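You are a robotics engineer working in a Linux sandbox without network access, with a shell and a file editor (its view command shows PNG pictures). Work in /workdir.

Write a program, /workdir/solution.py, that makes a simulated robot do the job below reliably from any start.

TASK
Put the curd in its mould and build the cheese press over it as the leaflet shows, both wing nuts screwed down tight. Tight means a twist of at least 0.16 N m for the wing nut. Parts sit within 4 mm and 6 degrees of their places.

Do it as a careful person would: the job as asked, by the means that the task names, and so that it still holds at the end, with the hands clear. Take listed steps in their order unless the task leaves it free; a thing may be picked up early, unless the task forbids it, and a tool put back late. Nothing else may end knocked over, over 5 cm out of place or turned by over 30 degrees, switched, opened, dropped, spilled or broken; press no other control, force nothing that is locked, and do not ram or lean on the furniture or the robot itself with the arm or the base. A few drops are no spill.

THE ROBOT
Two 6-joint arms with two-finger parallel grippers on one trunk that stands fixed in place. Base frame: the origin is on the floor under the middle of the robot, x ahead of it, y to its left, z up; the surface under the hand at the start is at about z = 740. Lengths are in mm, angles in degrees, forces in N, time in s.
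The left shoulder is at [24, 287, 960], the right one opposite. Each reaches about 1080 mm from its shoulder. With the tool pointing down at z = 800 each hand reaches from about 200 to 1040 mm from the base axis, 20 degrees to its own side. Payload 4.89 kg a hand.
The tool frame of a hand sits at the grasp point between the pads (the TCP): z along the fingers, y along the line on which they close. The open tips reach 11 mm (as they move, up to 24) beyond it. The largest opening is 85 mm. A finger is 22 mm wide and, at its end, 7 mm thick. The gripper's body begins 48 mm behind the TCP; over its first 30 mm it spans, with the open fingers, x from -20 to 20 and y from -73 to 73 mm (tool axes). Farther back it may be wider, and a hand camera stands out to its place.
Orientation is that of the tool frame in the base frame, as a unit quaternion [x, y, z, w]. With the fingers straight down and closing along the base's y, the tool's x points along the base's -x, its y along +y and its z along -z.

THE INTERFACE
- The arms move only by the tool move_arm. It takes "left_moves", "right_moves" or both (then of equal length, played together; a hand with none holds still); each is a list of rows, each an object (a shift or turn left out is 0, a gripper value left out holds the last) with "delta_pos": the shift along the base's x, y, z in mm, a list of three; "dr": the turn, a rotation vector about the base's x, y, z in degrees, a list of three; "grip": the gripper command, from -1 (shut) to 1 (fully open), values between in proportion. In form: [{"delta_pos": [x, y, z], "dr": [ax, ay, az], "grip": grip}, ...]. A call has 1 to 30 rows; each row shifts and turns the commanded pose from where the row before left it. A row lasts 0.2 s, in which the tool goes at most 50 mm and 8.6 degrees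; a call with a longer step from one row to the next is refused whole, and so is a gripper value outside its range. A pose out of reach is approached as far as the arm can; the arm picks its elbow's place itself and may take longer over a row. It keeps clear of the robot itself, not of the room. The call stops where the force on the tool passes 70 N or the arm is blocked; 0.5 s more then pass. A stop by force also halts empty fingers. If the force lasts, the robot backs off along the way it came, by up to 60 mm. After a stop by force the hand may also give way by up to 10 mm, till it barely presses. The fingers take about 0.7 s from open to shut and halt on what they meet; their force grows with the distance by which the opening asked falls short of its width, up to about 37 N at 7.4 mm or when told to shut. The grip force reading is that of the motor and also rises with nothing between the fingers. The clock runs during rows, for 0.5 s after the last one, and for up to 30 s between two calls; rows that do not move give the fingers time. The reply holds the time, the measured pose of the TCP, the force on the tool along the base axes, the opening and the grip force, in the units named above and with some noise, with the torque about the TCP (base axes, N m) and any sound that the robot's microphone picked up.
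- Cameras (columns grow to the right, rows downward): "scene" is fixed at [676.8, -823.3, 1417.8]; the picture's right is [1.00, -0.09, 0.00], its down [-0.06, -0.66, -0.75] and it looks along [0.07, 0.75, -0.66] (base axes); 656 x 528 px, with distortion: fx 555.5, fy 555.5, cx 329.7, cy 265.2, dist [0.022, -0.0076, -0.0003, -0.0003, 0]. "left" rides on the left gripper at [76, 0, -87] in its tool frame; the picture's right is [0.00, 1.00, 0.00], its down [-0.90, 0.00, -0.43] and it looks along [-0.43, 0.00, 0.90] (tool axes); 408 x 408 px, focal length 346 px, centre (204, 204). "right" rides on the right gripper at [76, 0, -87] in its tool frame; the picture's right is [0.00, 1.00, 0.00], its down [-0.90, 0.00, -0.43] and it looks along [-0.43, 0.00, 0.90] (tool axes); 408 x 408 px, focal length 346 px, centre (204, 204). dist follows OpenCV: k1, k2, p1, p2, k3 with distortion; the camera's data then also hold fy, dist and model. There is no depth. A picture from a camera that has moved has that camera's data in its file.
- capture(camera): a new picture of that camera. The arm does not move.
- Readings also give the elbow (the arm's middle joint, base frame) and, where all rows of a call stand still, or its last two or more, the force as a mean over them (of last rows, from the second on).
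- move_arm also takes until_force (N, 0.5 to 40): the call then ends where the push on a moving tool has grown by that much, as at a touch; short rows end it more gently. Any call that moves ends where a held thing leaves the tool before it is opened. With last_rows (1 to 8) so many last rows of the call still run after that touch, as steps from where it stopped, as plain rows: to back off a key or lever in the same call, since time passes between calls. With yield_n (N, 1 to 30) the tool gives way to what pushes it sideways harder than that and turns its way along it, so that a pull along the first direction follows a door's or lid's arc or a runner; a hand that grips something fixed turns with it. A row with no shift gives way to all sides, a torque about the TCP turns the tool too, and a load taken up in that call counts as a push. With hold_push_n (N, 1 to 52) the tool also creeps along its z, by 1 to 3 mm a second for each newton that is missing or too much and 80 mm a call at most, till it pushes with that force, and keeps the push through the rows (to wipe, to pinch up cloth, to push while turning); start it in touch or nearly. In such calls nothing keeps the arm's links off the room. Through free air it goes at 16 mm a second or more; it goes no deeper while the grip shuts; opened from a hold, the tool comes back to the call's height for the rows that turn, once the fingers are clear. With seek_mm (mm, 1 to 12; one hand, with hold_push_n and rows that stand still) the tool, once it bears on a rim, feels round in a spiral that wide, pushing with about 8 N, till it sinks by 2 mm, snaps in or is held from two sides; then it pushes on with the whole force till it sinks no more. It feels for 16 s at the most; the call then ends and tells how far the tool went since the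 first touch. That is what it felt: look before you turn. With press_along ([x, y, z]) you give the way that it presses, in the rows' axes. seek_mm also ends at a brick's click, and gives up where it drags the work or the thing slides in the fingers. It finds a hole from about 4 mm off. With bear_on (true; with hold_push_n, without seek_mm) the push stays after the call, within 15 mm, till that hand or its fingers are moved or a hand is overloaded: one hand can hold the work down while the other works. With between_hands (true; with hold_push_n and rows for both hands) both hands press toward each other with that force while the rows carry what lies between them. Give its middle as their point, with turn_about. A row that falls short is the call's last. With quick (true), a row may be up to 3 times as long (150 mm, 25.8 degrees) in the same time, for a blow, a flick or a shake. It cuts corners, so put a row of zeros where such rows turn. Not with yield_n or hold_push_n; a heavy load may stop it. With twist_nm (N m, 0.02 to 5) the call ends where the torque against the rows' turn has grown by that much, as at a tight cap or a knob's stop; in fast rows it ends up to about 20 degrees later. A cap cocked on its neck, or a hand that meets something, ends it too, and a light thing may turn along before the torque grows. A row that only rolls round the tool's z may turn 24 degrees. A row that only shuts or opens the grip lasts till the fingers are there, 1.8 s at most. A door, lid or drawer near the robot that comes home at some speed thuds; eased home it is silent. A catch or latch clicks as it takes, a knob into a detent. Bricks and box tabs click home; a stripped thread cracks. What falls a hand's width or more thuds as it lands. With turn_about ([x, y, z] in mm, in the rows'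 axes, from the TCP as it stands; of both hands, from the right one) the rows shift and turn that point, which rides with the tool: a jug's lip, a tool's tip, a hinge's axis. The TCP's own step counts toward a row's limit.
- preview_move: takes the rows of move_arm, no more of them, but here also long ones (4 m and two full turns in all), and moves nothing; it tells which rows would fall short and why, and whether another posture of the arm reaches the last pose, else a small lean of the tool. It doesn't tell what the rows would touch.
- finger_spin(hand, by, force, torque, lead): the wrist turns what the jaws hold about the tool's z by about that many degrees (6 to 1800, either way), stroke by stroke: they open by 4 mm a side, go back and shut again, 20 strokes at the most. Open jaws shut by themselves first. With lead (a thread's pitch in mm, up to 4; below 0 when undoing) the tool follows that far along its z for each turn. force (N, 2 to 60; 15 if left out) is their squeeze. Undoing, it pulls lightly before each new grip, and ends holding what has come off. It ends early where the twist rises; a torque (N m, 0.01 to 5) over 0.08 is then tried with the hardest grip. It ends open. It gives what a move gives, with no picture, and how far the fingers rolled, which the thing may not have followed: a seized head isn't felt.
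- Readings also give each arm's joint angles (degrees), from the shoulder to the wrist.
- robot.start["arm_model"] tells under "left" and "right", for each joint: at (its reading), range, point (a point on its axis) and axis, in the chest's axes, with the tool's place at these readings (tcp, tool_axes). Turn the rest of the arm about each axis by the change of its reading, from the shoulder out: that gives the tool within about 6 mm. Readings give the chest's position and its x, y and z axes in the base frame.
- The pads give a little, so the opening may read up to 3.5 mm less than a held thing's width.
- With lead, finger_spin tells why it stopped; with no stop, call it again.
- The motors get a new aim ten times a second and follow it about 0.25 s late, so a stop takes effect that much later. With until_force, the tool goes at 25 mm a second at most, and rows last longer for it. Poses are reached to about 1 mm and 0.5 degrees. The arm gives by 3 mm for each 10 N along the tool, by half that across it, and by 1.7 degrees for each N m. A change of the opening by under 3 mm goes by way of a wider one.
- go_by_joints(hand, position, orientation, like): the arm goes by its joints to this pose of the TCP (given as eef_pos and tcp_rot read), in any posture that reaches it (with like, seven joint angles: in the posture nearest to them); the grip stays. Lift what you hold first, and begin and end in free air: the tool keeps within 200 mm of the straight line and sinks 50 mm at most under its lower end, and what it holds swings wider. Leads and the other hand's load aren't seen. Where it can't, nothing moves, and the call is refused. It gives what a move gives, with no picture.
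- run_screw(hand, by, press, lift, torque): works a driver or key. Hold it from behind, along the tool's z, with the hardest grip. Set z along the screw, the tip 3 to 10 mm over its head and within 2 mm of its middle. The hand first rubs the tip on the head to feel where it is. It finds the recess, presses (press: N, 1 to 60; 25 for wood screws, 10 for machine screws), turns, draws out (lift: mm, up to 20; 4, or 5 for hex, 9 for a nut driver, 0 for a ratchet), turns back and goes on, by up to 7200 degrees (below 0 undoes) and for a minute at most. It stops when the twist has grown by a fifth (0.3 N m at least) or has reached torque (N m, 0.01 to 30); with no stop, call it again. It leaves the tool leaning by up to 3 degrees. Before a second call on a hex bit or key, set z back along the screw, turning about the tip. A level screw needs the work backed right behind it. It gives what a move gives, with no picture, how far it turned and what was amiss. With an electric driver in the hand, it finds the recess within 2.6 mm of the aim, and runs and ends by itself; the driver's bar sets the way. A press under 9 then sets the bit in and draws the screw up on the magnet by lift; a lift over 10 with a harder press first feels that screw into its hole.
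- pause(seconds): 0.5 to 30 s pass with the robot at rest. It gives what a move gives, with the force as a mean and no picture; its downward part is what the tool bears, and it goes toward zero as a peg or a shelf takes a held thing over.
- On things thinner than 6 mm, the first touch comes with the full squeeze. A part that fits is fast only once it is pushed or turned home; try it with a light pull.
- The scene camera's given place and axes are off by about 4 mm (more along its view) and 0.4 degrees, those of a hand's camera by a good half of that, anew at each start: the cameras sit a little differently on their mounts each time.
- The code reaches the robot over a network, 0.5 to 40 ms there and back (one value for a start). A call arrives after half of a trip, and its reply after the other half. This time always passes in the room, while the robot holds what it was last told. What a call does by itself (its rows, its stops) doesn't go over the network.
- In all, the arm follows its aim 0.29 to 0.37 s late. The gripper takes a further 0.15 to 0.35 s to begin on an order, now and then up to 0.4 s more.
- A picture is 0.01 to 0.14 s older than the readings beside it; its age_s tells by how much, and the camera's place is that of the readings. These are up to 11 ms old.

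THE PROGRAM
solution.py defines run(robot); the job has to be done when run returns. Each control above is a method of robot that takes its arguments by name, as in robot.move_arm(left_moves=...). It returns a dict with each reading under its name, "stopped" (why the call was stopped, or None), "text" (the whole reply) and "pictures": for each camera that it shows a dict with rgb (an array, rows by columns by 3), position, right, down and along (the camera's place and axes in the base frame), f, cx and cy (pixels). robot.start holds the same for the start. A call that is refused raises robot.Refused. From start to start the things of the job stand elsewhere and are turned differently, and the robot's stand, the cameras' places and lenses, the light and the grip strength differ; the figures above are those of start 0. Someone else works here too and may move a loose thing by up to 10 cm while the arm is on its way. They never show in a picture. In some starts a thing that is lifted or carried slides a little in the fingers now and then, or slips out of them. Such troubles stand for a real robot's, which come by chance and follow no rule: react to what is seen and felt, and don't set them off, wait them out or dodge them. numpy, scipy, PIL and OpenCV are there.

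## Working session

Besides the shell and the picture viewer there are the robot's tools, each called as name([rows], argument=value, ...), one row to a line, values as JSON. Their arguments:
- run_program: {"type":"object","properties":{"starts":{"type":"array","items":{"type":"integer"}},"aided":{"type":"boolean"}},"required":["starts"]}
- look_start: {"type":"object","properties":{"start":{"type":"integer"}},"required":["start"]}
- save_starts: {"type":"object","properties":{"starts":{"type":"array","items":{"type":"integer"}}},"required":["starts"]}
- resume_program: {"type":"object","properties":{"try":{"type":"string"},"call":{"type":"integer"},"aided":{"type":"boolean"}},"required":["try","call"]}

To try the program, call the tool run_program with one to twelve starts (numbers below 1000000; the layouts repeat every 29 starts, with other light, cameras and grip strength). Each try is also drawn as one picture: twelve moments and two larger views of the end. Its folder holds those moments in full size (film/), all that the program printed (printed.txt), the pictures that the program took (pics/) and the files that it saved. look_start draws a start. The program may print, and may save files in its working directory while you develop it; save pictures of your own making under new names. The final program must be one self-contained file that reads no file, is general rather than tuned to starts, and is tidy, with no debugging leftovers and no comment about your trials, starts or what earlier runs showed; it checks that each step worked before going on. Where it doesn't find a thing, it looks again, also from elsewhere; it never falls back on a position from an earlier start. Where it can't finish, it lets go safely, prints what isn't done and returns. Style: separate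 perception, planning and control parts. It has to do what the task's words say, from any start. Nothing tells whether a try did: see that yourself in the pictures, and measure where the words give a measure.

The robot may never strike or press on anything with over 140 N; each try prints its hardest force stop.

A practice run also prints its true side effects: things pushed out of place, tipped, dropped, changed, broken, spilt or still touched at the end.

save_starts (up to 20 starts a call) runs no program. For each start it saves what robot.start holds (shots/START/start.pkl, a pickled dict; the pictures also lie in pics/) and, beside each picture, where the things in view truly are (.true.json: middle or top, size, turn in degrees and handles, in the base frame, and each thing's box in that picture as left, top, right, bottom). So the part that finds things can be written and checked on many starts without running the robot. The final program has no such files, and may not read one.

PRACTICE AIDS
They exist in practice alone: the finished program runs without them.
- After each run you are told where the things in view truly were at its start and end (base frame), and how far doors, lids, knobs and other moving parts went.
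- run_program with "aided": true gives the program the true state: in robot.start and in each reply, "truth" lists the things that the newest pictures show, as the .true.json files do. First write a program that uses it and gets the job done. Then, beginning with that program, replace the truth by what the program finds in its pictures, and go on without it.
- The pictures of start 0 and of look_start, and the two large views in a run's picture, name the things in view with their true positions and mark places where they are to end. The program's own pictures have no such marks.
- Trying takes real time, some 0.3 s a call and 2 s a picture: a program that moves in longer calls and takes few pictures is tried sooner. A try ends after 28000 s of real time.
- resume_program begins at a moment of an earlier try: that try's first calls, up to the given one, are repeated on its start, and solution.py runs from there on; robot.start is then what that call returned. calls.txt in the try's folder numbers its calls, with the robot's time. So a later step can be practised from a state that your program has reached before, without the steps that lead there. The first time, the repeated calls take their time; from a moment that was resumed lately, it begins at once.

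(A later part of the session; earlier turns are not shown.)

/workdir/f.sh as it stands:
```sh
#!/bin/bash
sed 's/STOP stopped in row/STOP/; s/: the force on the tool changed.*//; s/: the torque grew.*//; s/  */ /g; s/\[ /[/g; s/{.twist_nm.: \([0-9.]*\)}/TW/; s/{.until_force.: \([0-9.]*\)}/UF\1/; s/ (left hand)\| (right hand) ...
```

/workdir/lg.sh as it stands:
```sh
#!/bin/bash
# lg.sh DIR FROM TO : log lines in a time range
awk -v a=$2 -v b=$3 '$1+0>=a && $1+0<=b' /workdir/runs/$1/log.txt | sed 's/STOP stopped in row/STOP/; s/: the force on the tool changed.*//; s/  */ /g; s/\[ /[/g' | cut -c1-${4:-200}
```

```bash
cd /workdir && grep -c "mould was" runs/02[4-7]_start*/log.txt | grep -v ":0" | tr '\n' ' ' | sed 's/runs.//g; s/.log.txt//g'; echo; for r in 229 230 231; do t=$(grep "mould was" runs/027_start$r/log.txt | head -1 | awk '{print $1}'); echo "== $r $t"; ./lg.sh 027_start$r 200 $t | grep "refit mould\|refit pan\|refit_held\|## \|recognise" | ./f.sh 130 | tail -11; done
```

```text
025_start211:2 025_start215:1 026_start226:1 027_start229:1 027_start230:1 027_start231:1 
== 229 358.2
 218.8 c95 recognise 2.4s wing nut q0.81 [782.8 -59.4 751. ] z740.0 tilt0.0 yaw-84.2 | err[-0.2 -0.4 0. ] foot740.0 tilt0 yaw-84.0
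 249.8 c108 refit_held pan q0.78 [689.7 87.3 811.9] z801.7 tilt0.5 yaw-1.8 | err[0.7 -0.7 -1.1] foot802.0 tilt0 yaw163.0
 257.6 c115 ## The pan is in its place.
 279.7 c129 refit_held mould q0.76 [690. 87.3 856.7] z819.7 tilt0.3 yaw-21.7 | err[-0. 0.3 -0.3] foot819.0 tilt0 yaw-107.0
 297.0 c145 ## The mould is in its place.
 319.4 c158 refit_held curd q0.92 [689.3 87.3 903.9] z876.9 tilt0.3 yaw-21.9 | err[0.3 0.3 0.9] foot876.0 tilt0 yaw-17.0
 329.2 c166 ## The curd is in its place.
 358.2 c180 ## The mould was 4.1 mm off the middle.
== 230 344.3
 223.6 c103 refit_held pan q0.81 [782.2 -123.5 810. ] z799.7 tilt0.2 yaw-11.0 | err[0.2 -0.5 -1. ] foot800.0 tilt0 yaw-120.0
 234.0 c113 ## The pan is in its place.
 270.9 c133 refit_held mould q0.73 [782. -125. 859.8] z822.8 tilt0.3 yaw28.9 | err[0. -0. -0.2] foot822.0 tilt1 yaw54.0
 290.0 c151 ## The mould is in its place.
 311.9 c164 refit_held curd q0.92 [779.6 -124.9 904.1] z877.1 tilt0.2 yaw28.8 | err[0.6 0.1 0.1] foot877.0 tilt0 yaw180.0
 324.5 c175 ## The curd is in its place.
 344.3 c189 ## The mould was 3.1 mm off the middle.
== 231 505.6
 269.9 c130 recognise 2.5s wing nut q0.81 [628. -112.9 751. ] z740.0 tilt0.0 yaw79.2 | err[0. 0.1 -0. ] foot740.0 tilt0 yaw-101.0
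 292.6 c140 recognise 2.4s wing nut q0.83 [642.9 -334.9 751. ] z740.0 tilt0.0 yaw-171.8 | err[-0.1 0.1 -0. ] foot740.0 tilt0 yaw-1
 319.2 c153 refit_held pan q0.83 [805.4 64.4 811.6] z801.3 tilt0.3 yaw49.4 | err[0.4 0.4 -0.4] foot801.0 tilt0 yaw-176.0
 336.3 c170 ## The pan is in its place.
 368.0 c186 refit_held mould q0.75 [804. 61.9 856.6] z819.6 tilt0.0 yaw-30.3 | err[-0. -0.1 0.6] foot819.0 tilt0 yaw170.0
 382.3 c199 ## The mould is in its place.
 424.2 c218 refit_held curd q0.89 [867.2 -414.6 798.1] z771.1 tilt0.1 yaw-1.6 | err[-0.8 0.4 0.1] foot770.0 tilt0 yaw28.0
 449.5 c232 recognise 1.6s curd q0.74 [871.1 -414.8 767.5] z740.5 tilt0.0 yaw4.9 | err[0.1 0.2 0.5] foot740.0 tilt0 yaw28.0
 474.5 c244 refit_held curd q0.88 [805.4 64.2 902.4] z875.4 tilt0.3 yaw29.4 | err[0.4 0.2 1.4] foot874.0 tilt0 yaw67.0
 488.3 c257 ## The curd is in its place.
 505.6 c270 ## The mould was 2.4 mm off the middle.
```

```bash
cd /workdir && ./lg.sh 027_start229 288 380 | grep -v "^ *[0-9.]* c[0-9]* *> " | ./f.sh 150 | tail -48; python3 tmp/q2.py 027 2>&1 | cut -c1-200
```

```text
 297.0 c145 refit mould q0.74 [689.5 87.2 815. ] z778.0 tilt0.0 yaw-21.5 | err[0.5 0.2 0. ] foot778.0 tilt0 yaw-107.0
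 297.0 c145 ## The mould is in its place.
 302.8 c146 l n19 d[184.7 142.3 -42.7] a13.5 -> [873.3 229.7 838.3] F[0.2 -0.4 -0.6] M[0.0, 0.0, 0.02] w76.8 g0.1 
 303.8 c148 look v038 [873.4 229.8 837.9] F[0. 0. -0.4] M[0.01, 0.04, 0.02]
 303.8 c148 refit curd q0.87 [874.3 229.7 767. ] z740.0 tilt0.0 yaw-7.9 | err[0.3 -0.3 0. ] foot740.0 tilt0 yaw-3.0
 306.7 c149 l n11 d[0.5 -0.2 -43.4] a0.5 UF5 -> [874.4 229.3 795.2] F[-0.5 -0.7 0.4] M[-0.01, 0.01, 0.03] w76.8 g0.0 
 307.7 c151 look v039 [874.3 229.4 795.1] F[-0.6 -0.5 0.4] M[0.0, -0.01, -0.03]
 307.7 c151 refit curd q0.91 [874.5 229.8 767. ] z740.0 tilt0.0 yaw-7.9 | err[0.5 -0.2 0. ] foot740.0 tilt0 yaw-3.0
 308.7 c152 l n1 d[-0.2 0.2 -2.3] a0.2 -> [873.6 230.5 792.1] F[0.6 -0.4 0.5] M[-0.01, 0.02, 0.04] w76.8 g0.0 
 309.6 c153 l n1 d[0.3 -0.6 -0.2] a0.2 -> [874.1 229.1 792.4] F[-0.8 0.4 -0.2] M[-0.02, 0.02, -0.02] w76.8 g0.0 
 311.9 c154 l n7 d[0. 0. 0.] -> [874.1 229.2 792.7] F[-0.3 0.5 -0.3] M[0.01, 0.02, -0.01] w57.2 g40.1 
 313.4 c155 l n4 d[0. 0. 15.] UF9.0 -> [873.7 229.2 807.5] F[-0.6 0.2 -1.9] M[-0.03, 0.04, -0.03] w57.2 g39.6 
 318.4 c156 l n20 d[-184.3 -141.8 120.9] a13.9 -> [689.6 87. 929.2] F[1. -0.1 -1.9] M[0.01, 0.01, -0.02] w57.2 g39.7 
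 319.4 c158 look v040 [689.5 87.1 929.2] F[1. -0.5 -2.1] M[0.01, 0.04, 0.02]
 319.4 c158 refit_held curd q0.92 [689.3 87.3 903.9] z876.9 tilt0.3 yaw-21.9 | err[0.3 0.3 0.9] foot876.0 tilt0 yaw-17.0
 319.4 c158 refit base q0.85 [688.7 88.2 852.5] z740.0 tilt0.0 yaw8.1 | err[-1.3 0.2 2.5] foot740.0 tilt0 yaw8.0
 319.4 c158 refit mould q0.74 [689.1 87.1 815. ] z778.0 tilt0.0 yaw-21.5 | err[0.1 0.1 0. ] foot778.0 tilt0 yaw-107.0
 321.4 c159 l n6 d[-0.1 0.4 -21.9] a0.3 UF3.0 -> [689.9 87.6 906.9] F[-0.6 0.7 -1. ] M[0.01, -0.02, -0.02] w57.2 g39.3 
 323.7 c160 l n8 d[0. 0. -29.4] UF3.0 -> [690.5 88.6 877.1] F[-0.7 0.7 -1.4] M[0.01, 0.02, -0.01] w57.2 g40.1 
 324.6 c161 l n1 d[-0.8 -0.8 0.3] a0.2 -> [689.7 87.8 877.5] F[-0.5 -0.2 -1. ] M[-0.01, 0.01, 0.0] w57.2 g39.8 
 325.4 c162 l n1 d[0. 0. -3.5] UF3.0 -> [690.2 87.6 874.1] F[0. 0.5 -1.7] M[0.02, -0.01, 0.0] w57.2 g40.2 
 326.7 c163 l n1 d[0. 0. 0.] -> [690.3 87.6 873.9] F[-0.6 -0.6 0.3] M[-0.03, 0.0, 0.0] w67.9 g0.0 
 328.2 c164 l n4 d[0.1 -0. 45. ] -> [689.9 86.6 918.8] F[0.4 -0.3 -0.4] M[-0.01, 0.0, -0.01] w67.9 g0.1 
 329.2 c166 look v041 [689.9 86.6 918.6] F[-0.6 0.6 0.2] M[-0.01, 0.01, 0.0]
 329.2 c166 refit base q0.92 [689. 87.8 852.5] z740.0 tilt0.0 yaw8.3 | err[-1. -0.2 2.5] foot740.0 tilt0 yaw8.0
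 329.2 c166 refit mould q0.73 [687.8 84. 815. ] z778.0 tilt0.0 yaw-21.5 | err[-0.2 0. 0. ] foot778.0 tilt0 yaw-106.0
 329.2 c166 ## The curd is in its place.
 336.1 c167 l n27 d[-239.9 393.4 151.4] a21.5 -> [448.9 479.6 1071.3] F[-0.8 0.4 0.9] M[-0.01, -0.03, 0.0] w67.9 g0.1 
 342.8 c168 r n30 d[203.6 482.3 -68.9] a59.0 -> [654.2 3.5 1000.6] F[-0.9 0. -0.4] M[0.02, 0.01, 0.0] w85.3 g0.1 
 345.1 c169 r n8 d[33.9 80.4 -120. ] a9.8 -> [688.1 83.9 880.9] F[0.6 -1.1 0.3] M[0.0, 0.0, 0.02] w85.3 g0.0 
 346.1 c171 look v042 [688.2 83.8 881.2] F[0.3 -1. 0.6] M[0.03, 0.0, 0.02]
 346.1 c171 refit mould q0.78 [687.6 84.2 815. ] z778.0 tilt0.0 yaw-21.5 | err[-0.4 0.2 0. ] foot778.0 tilt0 yaw-106.0
 349.0 c172 r n11 d[-0.4 0.2 -42.8] a0.2 UF5 -> [688.8 83.5 838.6] F[0.2 0.1 -0.4] M[0.02, -0.01, 0.02] w85.3 g0.1 
 350.1 c174 look v043 [688.7 83.5 838.6] F[-0.7 0.4 -0.5] M[0.01, 0.01, -0.01]
 350.1 c174 refit mould q0.75 [687.5 84.3 815. ] z778.0 tilt0.0 yaw-21.5 | err[-0.5 0.3 0. ] foot778.0 tilt0 yaw-106.0
 351.0 c175 r n1 d[-0.6 0.4 -2. ] a0.3 -> [687.9 84. 836.5] F[-0.3 -0.1 0. ] M[-0.02, 0.02, 0.0] w85.3 g0.0 
 353.5 c176 r n7 d[0. 0. 0.] -> [688. 84. 836.7] F[0.2 -0.7 -0.1] M[0.01, 0.0, 0.01] w68.8 g40.3 
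 354.6 c177 r n2 d[1.3 3.8 0. ] UF25 -> [689.4 87.1 837. ] F[-0.3 -1.5 2.9] M[-0.03, -0.01, -0.01] w68.8 g39.6 
 355.4 c178 r n1 d[-0.1 0.5 -0.2] a0.1 -> [689.2 88.1 836.8] F[-0.2 -1.4 1.6] M[-0.01, 0.02, 0.0] w68.8 g39.7 
 356.7 c179 r n1 d[0. 0. 0.] -> [689.1 88.2 835.7] F[-0.2 -0.5 -0.8] M[-0.01, -0.03, -0.01] w85.2 g0.1 
 358.2 c180 r n4 d[0.1 -0. 45. ] -> [689.2 88.7 881. ] F[0.7 -0.1 0.5] M[-0.01, -0.01, -0.03] w85.2 g0.1 
 358.2 c180 ## The mould was 4.1 mm off the middle.
 365.0 c181 r n30 d[-199.3 -473.9 114. ] a57.4 -> [489.4 -384.6 995.8] F[0.3 -0.1 -0.7] M[-0.01, -0.01, 0.03] w85.2 g0.0 
 367.3 c182 r n8 d[-39.9 -94.8 75. ] a11.5 -> [449.7 -479.4 1070.1] F[0.1 0.7 -0.1] M[0.02, 0.01, 0.01] w85.2 g0.1 
 373.0 c183 l n23 d[248. -385.2 -161.9] a139.7 -> [697.8 94.8 907.9] F[-0.5 0. -0.3] M[0.03, -0.03, -0.01] w85.1 g0.1 
 374.0 c185 look v044 [697.8 94.9 908. ] F[-0.4 -0.2 -0.2] M[0.04, -0.01, -0.03]
 378.6 c186 l n19 d[-18.4 -3.5 1.4] a119.8 -> [679.7 93.6 909.1] F[0.3 -0.2 -0.2] M[0.0, -0.01, 0.0] w85.1 g0.2 
 379.6 c188 look v045 [679.7 93.5 909.3] F[-0.2 -0.3 -0.2] M[0.0, 0.0, -0.02]
027_start227   0   1 |   0   0 |   1   2 |   0   3 |   1   2 |   0   1 |  -1   0 |   1   2 |  -1   1
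027_start228  -1   0 |  -1   0 |  -1   0 |  -1   0 |   0   0 |   0   0 |   0   0 |   0   1 |   0   1
027_start229  -2   0 |  -1  -1 |  -2  -4 |  -3  -5 |  -1   0 |  -1   0 |   0  -1 |  -1   1 |   0   0
027_start230   0   1 |   0   0 |   1  -2 |   1  -4 |  -1   1 |  -1   0 |   0   0 |  -1   1 |   0   0
027_start231   0   0 |   0   1 |   0  -2 |   0  -4 |   0   0 |   0   0 |  -1  -1 |  -1   0 |  -1  -1
027_start232   0   1 |   0   0 |   0   0 |   1   0 |   0   0 |   0   0 |   0   0 |   0   0 |   0   0
              pan     | mould   | m.after | curd    | m.foll  | foll    | push    | m.end   | p.end
mean [-0.5  0.5 -0.3  0.  -0.2 -1.  -0.3 -1.7 -0.2  0.5 -0.3  0.2 -0.3 -0.3 -0.3  0.8 -0.3  0.2]
std  [0.8 0.5 0.5 0.6 1.1 1.9 1.4 2.9 0.7 0.8 0.5 0.4 0.5 0.5 0.7 0.7 0.5 0.7]
```

```bash
cd /workdir && awk 'length>100' src/[a-f]_*.py | head; wc -l src/*.py; cat mk.sh; grep -n "NEAR\|DROP" src/devtail.py | head; ls tmp | head -100
```

```text
   177 src/a_head.py
   169 src/b_cat.py
   265 src/c_see.py
   333 src/c_tfind.py
   561 src/d_plan.py
    43 src/devarm.py
    83 src/devtail.py
   127 src/e_arm.py
   624 src/f_job.py
    92 src/kin.py
    77 src/t1.py
    19 src/t2.py
    40 src/t3.py
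    34 src/t4.py
    25 src/t5.py
  2669 total
#!/bin/bash
# mk.sh [dev] : assembles solution.py
cd /workdir && cat src/[a-f]_*.py > solution.py && { [ "$1" = dev ] && cat src/devtail.py >> solution.py; python3 -c "import ast;ast.parse(open('solution.py').read())" && wc -l solution.py; }
8:_print = print; DROP = 0.0; NEAR = 0.7; DICE = None
20:        if DROP and arm.load and len(k) == 1 and len(rows) > 8 and DICE.random() < DROP:
21:            i = DICE.integers(1, len(rows)); log(f'## DROP {arm.load.kind.name} at row {i}/{len(rows)}')
63:    if NEAR and seat.kind in (SPRING, WASHER, NUT) and not hasattr(seat, 'dropped'):
65:        if DICE.random() < NEAR:
72:                s.travel(arm, ok[0]); log(f'## DROP {arm.load.kind.name} near {place(inverse(b), p)[:2]} from {h}')
a.png
a.txt
all0.pkl
all1.pkl
b.txt
b1.py
b2.py
bench.py
bench0.pkl
bench1.pkl
bench10.pkl
bench11.pkl
bench12.pkl
bench13.pkl
bench14.pkl
bench15.pkl
bench16.pkl
bench17.pkl
bench18.pkl
bench19.pkl
bench2.pkl
bench20.pkl
bench21.pkl
bench22.pkl
bench23.pkl
bench24.pkl
bench25.pkl
bench26.pkl
bench27.pkl
bench28.pkl
bench3.pkl
bench4.pkl
bench5.pkl
bench6.pkl
bench7.pkl
bench8.pkl
bench9.pkl
c1.py
cal.py
cal0.pkl
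cal1.pkl
cal2.py
col.py
colstat.py
corr.pkl
curd.py
e1.py
e18.py
e19.py
e2.py
e20.py
e21.py
e27.py
e28.py
e29.py
e3.py
e30.py
e31.py
e32.py
e33.py
e34.py
e4.py
e5.py
e6.py
e7.py
e8.py
ed.py
g.py
h2.py
h3.py
h4.py
held.py
lay.py
m.png
m0.txt
m1.png
m1.txt
m2.png
m2.txt
mc.py
mc.txt
mc0.txt
mc1.txt
mc2.py
mc3.py
mkbench.py
mock.py
msk0.pkl
msk1.pkl
msk20.pkl
msk21.pkl
n1.py
n2.py
n3.py
new0.pkl
new1.pkl
ng.py
ng2.py
ng3.py
ng3a.txt
```

```bash
cd /workdir && export OMP_NUM_THREADS=1 OPENBLAS_NUM_THREADS=1 && ./mk.sh dev && (timeout 500 python3 tmp/mock.py 0 5 11 > tmp/mock_a.txt 2>&1 & timeout 500 python3 tmp/mock.py 17 23 26 > tmp/mock_b.txt 2>&1; wait); tail -n 12 tmp/mock_a.txt tmp/mock_b.txt | cut -c1-200
```

```text
2339 solution.py
==> tmp/mock_a.txt <==
0 cpu 18 sim 1045 calls 460 pics 87 panL moulL curdL follL pushL barR spriR spriR barR washR washR nutR nutR(t118,l48,w42) >10 nutL OK []
5 cpu 20 sim 1109 calls 481 pics 93 panL moulL curdL follL pushL barR spriL spriR barR washR washR nutL(t0,l10,w42) >0 nutR nutR(t0,l10,w16) >0 nutR OK []
11 cpu 18 sim 1043 calls 452 pics 87 panL moulL curdL follL pushL barR spriR spriR nutR(t45,l5,w4) >0 barR washR washR nutR nutR OK []

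==> tmp/mock_b.txt <==
17 cpu 29 sim 1335 calls 568 pics 117 panL moulL curdL follL pushL barR >0 barL spriL spriR >0 spriL nutR(t13,l7,w16) >0 barR >0 barL washL washR >0 washL nutL nutR(t9,l3,w16) >0 nutL OK []
23 cpu 17 sim 1022 calls 448 pics 86 baseL panL moulL curdL follL pushL barL spriR spriR barR washR washR nutR nutR OK []
26 cpu 30 sim 1213 calls 525 pics 105 panL moulL curdL follL pushL spriR(t90,l10,w18) >20 barR spriR spriR >0 spriL barR(t0,l10,w32) >0 barR washR washL nutR nutR >0 nutL[g1.8] OK []
```

```bash
cd /workdir && cp -r src tmp/src_028 && sed -i 's/DROP = 0.0; NEAR = 0.7/DROP = 0.06; NEAR = 0.4/' src/devtail.py && ./mk.sh dev && cat src/devtail.py | sed -n 1,83p | cut -c1-220
```

```text
2339 solution.py


# ---- development only ----
import json, pickle, time, traceback
LOG = open('log.txt', 'w'); STATE = dict(job=None, n=0, truth=[], clock=0, reply=None)
np.set_printoptions(precision=1, suppress=True, linewidth=200)
NAMES = {'press base': BASE, 'peg board': BOARD, 'curd saucer': SAUCER, 'whey pan': PAN, 'cheese mould': MOULD, 'wrapped curd': CURD, 'follower disc': FOLLOWER, 'blue pusher': PUSHER, 'press bar': BAR, 'press spring': SP
_print = print; DROP = 0.06; NEAR = 0.4; DICE = None
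def log(*a): _print(f"{STATE['clock']:6.1f} c{STATE.get('calls',0)}", *a, file=LOG, flush=True)
def print(*a): log('##', *a); a[0].endswith('in its place.') or _print(*a)
class Spy:
    def __init__(s, robot): s.robot, s.start, s.Refused = robot, robot.start, robot.Refused
    def note(s, r): STATE['clock'] = r.get('clock', STATE['clock']); STATE['calls'] = STATE.get('calls', 0) + 1
    def pause(s, **k):
        r = s.robot.pause(**k); s.note(r); STATE['reply'] = r; return r
    def capture(s, **k):
        r = s.robot.capture(**k); s.note(r); STATE['truth'] = r.get('truth') or []; return r
    def move_arm(s, **k):
        h = 'left' if 'left_moves' in k else 'right'; rows = k[h + '_moves']; arm = [a for a in STATE['job'].arms.values() if a.side == h][0]
        if DROP and arm.load and len(k) == 1 and len(rows) > 8 and DICE.random() < DROP:
            i = DICE.integers(1, len(rows)); log(f'## DROP {arm.load.kind.name} at row {i}/{len(rows)}')
            s.robot.move_arm(**{h + '_moves': rows[:i] + [dict(rows[i], **grip_row(min(85, arm.opening + 10)))] + rows[i + 1:i + 4]})
            k = {h + '_moves': [{}, {}, grip_row(0)]}
        r = s.robot.move_arm(**k); s.note(r); STATE['reply'] = r
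        h = 'left' if 'left_moves' in k else 'right'; rows = k.pop(h + '_moves')
        d = sum(np.array(w.get('delta_pos', [0, 0, 0.])) for w in rows); a = np.linalg.norm(sum(np.array(w.get('dr', [0, 0, 0.])) for w in rows))
        sound = [l for l in r['text'].split('\n') if any(w in l.lower() for w in ('sound', 'hear', 'thud', 'crack', 'click', 'microph'))]
        log(f"   {h[0]} n{len(rows)} d{d} a{a:.1f} {k or ''} -> {np.array(r[h+'_eef_pos'])} F{np.array(r[h+'_wrist_force'])} M{r[h+'_moment']} w{r[h+'_opening']} g{r[h+'_grasp_force']}", 'STOP ' + r['stopped'][:150] if r
        return r
def tell(t):
    c = [u for u in STATE['truth'] if NAMES.get(u['name']) is t.kind]; s = f"{t.kind.name} q{t.quality:.2f} {t.middle} z{t.pose[2,3]:.1f} tilt{t.tilt:.1f} yaw{bearing(t.pose[:3,0]):.1f}"
    if c:
        u = min(c, key=lambda u: np.linalg.norm(np.array(u['centre']) - t.middle)); s += f" | err{t.middle - u['centre']} foot{u['foot_top_z'][0]} tilt{u['tilt']} yaw{u['yaw']}"
    return s
def wrap_fn(name):
    f = globals()[name]
    def g(*a, **k):
        t0 = time.process_time(); r = f(*a, **k); log(f"  {name} {time.process_time()-t0:.1f}s", tell(r)); return r
    globals()[name] = g
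for _n in ('refit', 'refit_held', 'recognise', 'relocate'): wrap_fn(_n)
def wrap_method(name):
    f = getattr(Job, name)
    def g(s, *a, **k):
        log('>', name, *[x.kind.name if hasattr(x, 'kind') else x.name if isinstance(x, Kind) else f'w{x.width:.0f}/{x.opening:.0f} lean{angle((x.start@x.hold)[:3,2],-UP):.0f}' if isinstance(x, Grasp) else '' for x in a]
    setattr(Job, name, g)
for _n in ('survey', 'sweep', 'inspect', 'search', 'pinch', 'set_down', 'lay_out', 'fill', 'put_on', 'lower', 'check_seated', 'start_nut', 'screw', 'bear_on', 'tighten', 'reach_nut', 'slide', 'straighten', 'rake', 'bring
_look = Arm.look
def look(s):
    v = _look(s); j = STATE['job']; n = STATE['n'] = STATE['n'] + 1; r = STATE['reply']
    cv2.imwrite(f'v{n:03d}.png', v.rgb[:, :, ::-1].astype(np.uint8)); things = j.bench.things if j.bench else []
    pickle.dump(dict(side=s.side, tool=s.tool, opening=s.opening, f=v.focal, centre=v.centre, mount=s.camera.mount, colour=s.camera.table_colour, things=[(t.kind.name, t.pose) for t in things], load=things.index(s.load) 
    log(f"  look v{n:03d} {s.tool[:3,3]} F{np.array(r[s.side+'_wrist_force'])} M{r[s.side+'_moment']}"); return v
Arm.look = look
_survey = Job.survey
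def survey(s):
    _survey(s); b = s.bench
    pickle.dump((b.bare, b.inland, b.room, [(t.kind.name, t.pose) for t in b.things]), open('bench.pkl', 'wb'))
    for t in b.things:
        if t.kind is not PEG: log('  map', tell(t))
Job.survey = survey
_put = Job.put_on
def put_on(s, arm, seat):
    if NEAR and seat.kind in (SPRING, WASHER, NUT) and not hasattr(seat, 'dropped'):
        seat.dropped = True
        if DICE.random() < NEAR:
            b = s.base.pose; far = np.sign(b[0, 1]) * (1 if DICE.random() < 0.7 else -1)
            p = place(b, (DICE.choice([-1, 1]) * DICE.uniform(45, 100), far * DICE.uniform(38, 62), 0)) * FLAT
            for h in range(60, 260, 10):
                ok = [T for T in (pose(down(y), p + UP * (TABLE + h)) for y in range(0, 360, 30)) if arm.link.reaches(T) and gaps(s.bench, arm.link, T, 40, [arm.load]).min() > 8 and is_open_above(s.bench, arm.link, T, 40
                if ok: break
            if ok:
                s.travel(arm, ok[0]); log(f'## DROP {arm.load.kind.name} near {place(inverse(b), p)[:2]} from {h}')
                arm.robot.robot.move_arm(**{arm.side + '_moves': [grip_row(arm.opening + 12), {}, {}]}); arm.play([grip_row(0)])
    return _put(s, arm, seat)
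Job.put_on = put_on
_init = Job.__init__
def init(s, robot): STATE['job'] = s; _init(s, Spy(robot))
Job.__init__ = init
_run = run
def run(robot):
    global DICE; DICE = np.random.default_rng(int(robot.start['pictures']['left']['rgb'].sum()))
    try: _run(robot)
    except Exception: log(traceback.format_exc()); _print(traceback.format_exc()[-600:])
```

run_program(starts=[233,234,235,236,237,238], aided=true)

```text
start 233: the program ran to its end; ended at 2090 s after 1133 calls; force stops 0; side effects: none; picture: runs/028_start233/film.png
truly, at the start (base frame, mm): press base middle [725.0, 108.0, 850.0], turned 85.0 degrees; whey pan middle [655.0, 286.0, 751.0], turned -89.0 degrees; cheese mould middle [676.0, 398.0, 777.0], turned -73.0 degrees; wrapped curd middle [965.0, 359.0, 767.0], turned 46.0 degrees; follower disc middle [797.0, 434.0, 756.0], turned -152.0 degrees; blue pusher middle [783.0, 557.0, 758.0], turned 42.0 degrees; press bar middle [976.0, -212.0, 748.0], turned 100.0 degrees; press spring middle [910.0, -239.0, 754.0], turned 174.0 degrees; thick washer middle [649.0, -152.0, 760.0], turned -73.0 degrees; press bar middle [687.0, -321.0, 748.0], turned -17.0 degrees; press spring middle [897.0, 21.0, 754.0], turned -137.0 degrees; thick washer middle [698.0, -136.0, 760.0], turned -73.0 degrees; wing nut middle [874.0, -159.0, 751.0], turned -147.0 degrees; wing nut middle [654.0, -191.0, 761.0], turned -150.0 degrees; curd saucer middle [870.0, 310.0, 748.0], turned -90.0 degrees; peg board middle [673.0, -144.0, 752.0], turned -73.0 degrees
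truly, at the end (base frame, mm): press base middle [725.0, 108.0, 850.0], turned 85.0 degrees; whey pan middle [726.0, 109.0, 785.0], turned 178.0 degrees; cheese mould middle [724.0, 107.0, 815.0], turned -125.0 degrees; follower disc middle [724.0, 108.0, 852.0], turned -177.0 degrees; blue pusher middle [723.0, 108.0, 866.0], turned 13.0 degrees; press bar middle [724.0, 108.0, 936.0], turned -95.0 degrees; thick washer middle [717.0, 30.0, 946.0], turned -40.0 degrees; press bar middle [724.0, 108.0, 892.0], turned 85.0 degrees; thick washer middle [731.0, 185.0, 946.0], turned 27.0 degrees; wing nut middle [718.0, 30.0, 961.0], turned -3.0 degrees; wing nut middle [731.0, 185.0, 961.0], turned -40.0 degrees
The spring has slipped from the fingers.
The bar has slipped from the fingers.
The washer has slipped from the fingers.
The washer has slipped from the fingers.
The wing nut has slipped from the fingers.
The wing nut has slipped from the fingers.
The wing nut has slipped from the fingers.
A wing nut holds against 0.26 N m.
A wing nut holds against 0.28 N m.
A wing nut holds against 0.29 N m.
The press is built and tight.

start 234: the program ran to its end; ended at 2060 s after 1052 calls; force stops 0; side effects: none; picture: runs/028_start234/film.png
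truly, at the start (base frame, mm): press base middle [706.0, 71.0, 850.0], turned 142.0 degrees; whey pan middle [708.0, 294.0, 751.0], turned 74.0 degrees; cheese mould middle [936.0, 181.0, 777.0], turned -88.0 degrees; wrapped curd middle [623.0, 487.0, 767.0], turned -31.0 degrees; follower disc middle [857.0, 445.0, 756.0], turned -121.0 degrees; blue pusher middle [885.0, 548.0, 758.0], turned -156.0 degrees; press bar middle [794.0, -176.0, 748.0], turned -91.0 degrees; press spring middle [919.0, -141.0, 754.0], turned 0.0 degrees; thick washer middle [657.0, -161.0, 760.0], turned -108.0 degrees; press bar middle [905.0, -46.0, 748.0], turned 81.0 degrees; press spring middle [872.0, -220.0, 754.0], turned 135.0 degrees; thick washer middle [706.0, -177.0, 760.0], turned -108.0 degrees; wing nut middle [819.0, -273.0, 751.0], turned -73.0 degrees; wing nut middle [954.0, -101.0, 751.0], turned -167.0 degrees; peg board middle [681.0, -169.0, 752.0], turned -108.0 degrees; curd saucer middle [870.0, 310.0, 748.0], turned -90.0 degrees
truly, at the end (base frame, mm): press base middle [709.0, 69.0, 850.0], turned 140.0 degrees; whey pan middle [709.0, 69.0, 785.0], turned 61.0 degrees; cheese mould middle [706.0, 69.0, 815.0], turned -92.0 degrees; follower disc middle [707.0, 69.0, 852.0], turned -137.0 degrees; blue pusher middle [707.0, 68.0, 866.0], turned 169.0 degrees; press bar middle [708.0, 69.0, 892.0], turned 140.0 degrees; thick washer middle [768.0, 19.0, 946.0], turned -41.0 degrees; press bar middle [707.0, 69.0, 936.0], turned -40.0 degrees; thick washer middle [649.0, 120.0, 946.0], turned -32.0 degrees; wing nut middle [768.0, 19.0, 961.0], turned 100.0 degrees; wing nut middle [649.0, 120.0, 961.0], turned 5.0 degrees
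The curd has slipped from the fingers.
The spring has slipped from the fingers.
The spring has slipped from the fingers.
The wing nut has slipped from the fingers.
The wing nut has slipped from the fingers.
A wing nut holds against 0.26 N m.
A wing nut holds against 0.27 N m.
A wing nut holds against 0.37 N m.
The press is built and tight.

start 235: the program ran to its end; ended at 1910 s after 991 calls; force stops 0; side effects: none; picture: runs/028_start235/film.png
truly, at the start (base frame, mm): press base middle [725.0, 48.0, 850.0], turned 0.0 degrees; whey pan middle [672.0, 268.0, 751.0], turned -107.0 degrees; cheese mould middle [744.0, 386.0, 777.0], turned -180.0 degrees; wrapped curd middle [871.0, -71.0, 767.0], turned -155.0 degrees; follower disc middle [894.0, 377.0, 756.0], turned -8.0 degrees; blue pusher middle [887.0, 541.0, 758.0], turned -31.0 degrees; press bar middle [819.0, -337.0, 748.0], turned 101.0 degrees; press spring middle [927.0, -296.0, 770.0], turned 52.0 degrees; thick washer middle [653.0, -267.0, 760.0], turned -61.0 degrees; press bar middle [919.0, -294.0, 748.0], turned -81.0 degrees; press spring middle [624.0, -55.0, 754.0], turned 124.0 degrees; thick washer middle [699.0, -241.0, 760.0], turned -61.0 degrees; wing nut middle [840.0, -264.0, 753.0], turned -175.0 degrees; wing nut middle [999.0, -177.0, 751.0], turned 113.0 degrees; peg board middle [676.0, -254.0, 752.0], turned -61.0 degrees
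truly, at the end (base frame, mm): press base middle [724.0, 47.0, 850.0], turned 1.0 degrees; whey pan middle [725.0, 48.0, 785.0], turned -132.0 degrees; cheese mould middle [724.0, 48.0, 815.0], turned 145.0 degrees; follower disc middle [723.0, 48.0, 852.0], turned -45.0 degrees; blue pusher middle [723.0, 48.0, 866.0], turned -79.0 degrees; press bar middle [724.0, 48.0, 892.0], turned -179.0 degrees; press spring middle [802.0, 48.0, 914.0], turned 83.0 degrees; thick washer middle [646.0, 47.0, 946.0], turned 56.0 degrees; press bar middle [724.0, 48.0, 936.0], turned 1.0 degrees; press spring middle [646.0, 47.0, 914.0], turned -177.0 degrees; thick washer middle [802.0, 49.0, 946.0], turned 22.0 degrees; wing nut middle [646.0, 47.0, 961.0], turned 4.0 degrees; wing nut middle [802.0, 48.0, 961.0], turned -39.0 degrees
The curd has slipped from the fingers.
The spring has slipped from the fingers.
The washer has slipped from the fingers.
The washer has slipped from the fingers.
A wing nut holds against 0.26 N m.
A wing nut holds against 0.25 N m.
A wing nut holds against 0.27 N m.
The press is built and tight.

start 236: the program ran to its end; ended at 1671 s after 879 calls; force stops 0; side effects: none; picture: runs/028_start236/film.png
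truly, at the start (base frame, mm): press base middle [728.0, 45.0, 850.0], turned -86.0 degrees; whey pan middle [796.0, 425.0, 751.0], turned -164.0 degrees; cheese mould middle [632.0, 232.0, 777.0], turned -126.0 degrees; wrapped curd middle [889.0, 81.0, 767.0], turned 53.0 degrees; blue pusher middle [691.0, 384.0, 758.0], turned -95.0 degrees; press bar middle [775.0, -212.0, 748.0], turned -115.0 degrees; press spring middle [842.0, -29.0, 754.0], turned 107.0 degrees; thick washer middle [569.0, -199.0, 760.0], turned -101.0 degrees; press bar middle [804.0, -387.0, 748.0], turned 161.0 degrees; press spring middle [617.0, 122.0, 754.0], turned 145.0 degrees; thick washer middle [620.0, -209.0, 760.0], turned -101.0 degrees; wing nut middle [900.0, -304.0, 751.0], turned -154.0 degrees; wing nut middle [744.0, -265.0, 767.0], turned -47.0 degrees; curd saucer middle [820.0, 260.0, 748.0], turned -90.0 degrees; peg board middle [594.0, -204.0, 752.0], turned -101.0 degrees
truly, at the end (base frame, mm): press base middle [729.0, 45.0, 850.0], turned -86.0 degrees; whey pan middle [730.0, 46.0, 785.0], turned 124.0 degrees; cheese mould middle [729.0, 46.0, 815.0], turned -151.0 degrees; follower disc middle [728.0, 46.0, 852.0], turned 104.0 degrees; blue pusher middle [729.0, 46.0, 866.0], turned -127.0 degrees; press bar middle [729.0, 46.0, 936.0], turned -86.0 degrees; thick washer middle [734.0, -32.0, 946.0], turned -111.0 degrees; press bar middle [730.0, 46.0, 892.0], turned -86.0 degrees; thick washer middle [724.0, 124.0, 946.0], turned -156.0 degrees; wing nut middle [724.0, 123.0, 961.0], turned 0.0 degrees; wing nut middle [735.0, -33.0, 961.0], turned 148.0 degrees; peg board middle [594.0, -204.0, 752.0], turned -101.0 degrees
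The mould is no longer where it was.
The bar has slipped from the fingers.
The spring has slipped from the fingers.
The washer has slipped from the fingers.
The wing nut has slipped from the fingers.
A wing nut holds against 0.28 N m.
A wing nut holds against 0.27 N m.
A wing nut holds against 0.27 N m.
The press is built and tight.

start 237: the program ran to its end; ended at 2007 s after 1029 calls; force stops 0; side effects: none; picture: runs/028_start237/film.png
truly, at the start (base frame, mm): press base middle [691.0, -71.0, 850.0], turned -12.0 degrees; whey pan middle [571.0, 279.0, 751.0], turned 55.0 degrees; cheese mould middle [752.0, 400.0, 777.0], turned -90.0 degrees; wrapped curd middle [797.0, 120.0, 767.0], turned -30.0 degrees; follower disc middle [613.0, 132.0, 756.0], turned -10.0 degrees; blue pusher middle [898.0, 452.0, 758.0], turned -39.0 degrees; press bar middle [770.0, -275.0, 748.0], turned -84.0 degrees; press spring middle [840.0, 37.0, 754.0], turned 77.0 degrees; thick washer middle [649.0, -270.0, 760.0], turned -90.0 degrees; press bar middle [858.0, -384.0, 748.0], turned -84.0 degrees; press spring middle [758.0, -402.0, 754.0], turned -151.0 degrees; thick washer middle [701.0, -270.0, 760.0], turned -90.0 degrees; wing nut middle [603.0, -235.0, 751.0], turned -101.0 degrees; wing nut middle [939.0, -109.0, 751.0], turned -135.0 degrees; curd saucer middle [794.0, 209.0, 748.0], turned -116.0 degrees; peg board middle [675.0, -270.0, 752.0], turned -90.0 degrees
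truly, at the end (base frame, mm): press base middle [691.0, -70.0, 850.0], turned -12.0 degrees; whey pan middle [692.0, -71.0, 785.0], turned 19.0 degrees; cheese mould middle [691.0, -69.0, 815.0], turned -143.0 degrees; follower disc middle [691.0, -69.0, 852.0], turned -32.0 degrees; blue pusher middle [692.0, -70.0, 866.0], turned -89.0 degrees; press bar middle [691.0, -69.0, 936.0], turned 168.0 degrees; press spring middle [616.0, -54.0, 914.0], turned 12.0 degrees; thick washer middle [767.0, -86.0, 946.0], turned 103.0 degrees; press bar middle [691.0, -70.0, 892.0], turned -12.0 degrees; press spring middle [767.0, -86.0, 914.0], turned 68.0 degrees; thick washer middle [615.0, -54.0, 946.0], turned 8.0 degrees; wing nut middle [768.0, -86.0, 961.0], turned -12.0 degrees; wing nut middle [615.0, -54.0, 961.0], turned -60.0 degrees; peg board middle [675.0, -270.0, 752.0], turned -90.0 degrees
The bar has slipped from the fingers.
The spring has slipped from the fingers.
The spring has slipped from the fingers.
The bar has slipped from the fingers.
The washer has slipped from the fingers.
The wing nut has slipped from the fingers.
A wing nut holds against 0.26 N m.
A wing nut holds against 0.26 N m.
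A wing nut holds against 0.32 N m.
The press is built and tight.

start 238: the program ran to its end; ended at 1755 s after 938 calls; force stops 0; side effects: none; picture: runs/028_start238/film.png
truly, at the start (base frame, mm): press base middle [811.0, -53.0, 850.0], turned -119.0 degrees; whey pan middle [733.0, 431.0, 751.0], turned -30.0 degrees; cheese mould middle [631.0, 119.0, 777.0], turned 129.0 degrees; wrapped curd middle [637.0, -148.0, 767.0], turned -85.0 degrees; follower disc middle [734.0, 199.0, 756.0], turned 162.0 degrees; blue pusher middle [857.0, 388.0, 758.0], turned 158.0 degrees; press bar middle [880.0, -323.0, 748.0], turned 124.0 degrees; press spring middle [676.0, 32.0, 754.0], turned 85.0 degrees; thick washer middle [701.0, -307.0, 760.0], turned -88.0 degrees; press bar middle [764.0, -507.0, 748.0], turned 32.0 degrees; press spring middle [646.0, -242.0, 754.0], turned -14.0 degrees; thick washer middle [753.0, -305.0, 760.0], turned -88.0 degrees; wing nut middle [880.0, -342.0, 767.0], turned 83.0 degrees; wing nut middle [945.0, -365.0, 751.0], turned 144.0 degrees; peg board middle [727.0, -306.0, 752.0], turned -88.0 degrees
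truly, at the end (base frame, mm): press base middle [766.0, -85.0, 850.0], turned -161.0 degrees; whey pan middle [765.0, -86.0, 785.0], turned -96.0 degrees; cheese mould middle [766.0, -85.0, 815.0], turned 116.0 degrees; follower disc middle [765.0, -86.0, 852.0], turned 141.0 degrees; blue pusher middle [765.0, -86.0, 866.0], turned 126.0 degrees; press bar middle [765.0, -85.0, 936.0], turned -161.0 degrees; thick washer middle [693.0, -111.0, 946.0], turned -69.0 degrees; press bar middle [766.0, -85.0, 892.0], turned 20.0 degrees; thick washer middle [839.0, -60.0, 946.0], turned -66.0 degrees; wing nut middle [692.0, -111.0, 961.0], turned -21.0 degrees; wing nut middle [839.0, -60.0, 961.0], turned 174.0 degrees
The wing nut has slipped from the fingers.
The wing nut has slipped from the fingers.
The wing nut has slipped from the fingers.
A wing nut holds against 0.28 N m.
A wing nut holds against 0.25 N m.
A wing nut holds against 0.28 N m.
The press is built and tight.
```

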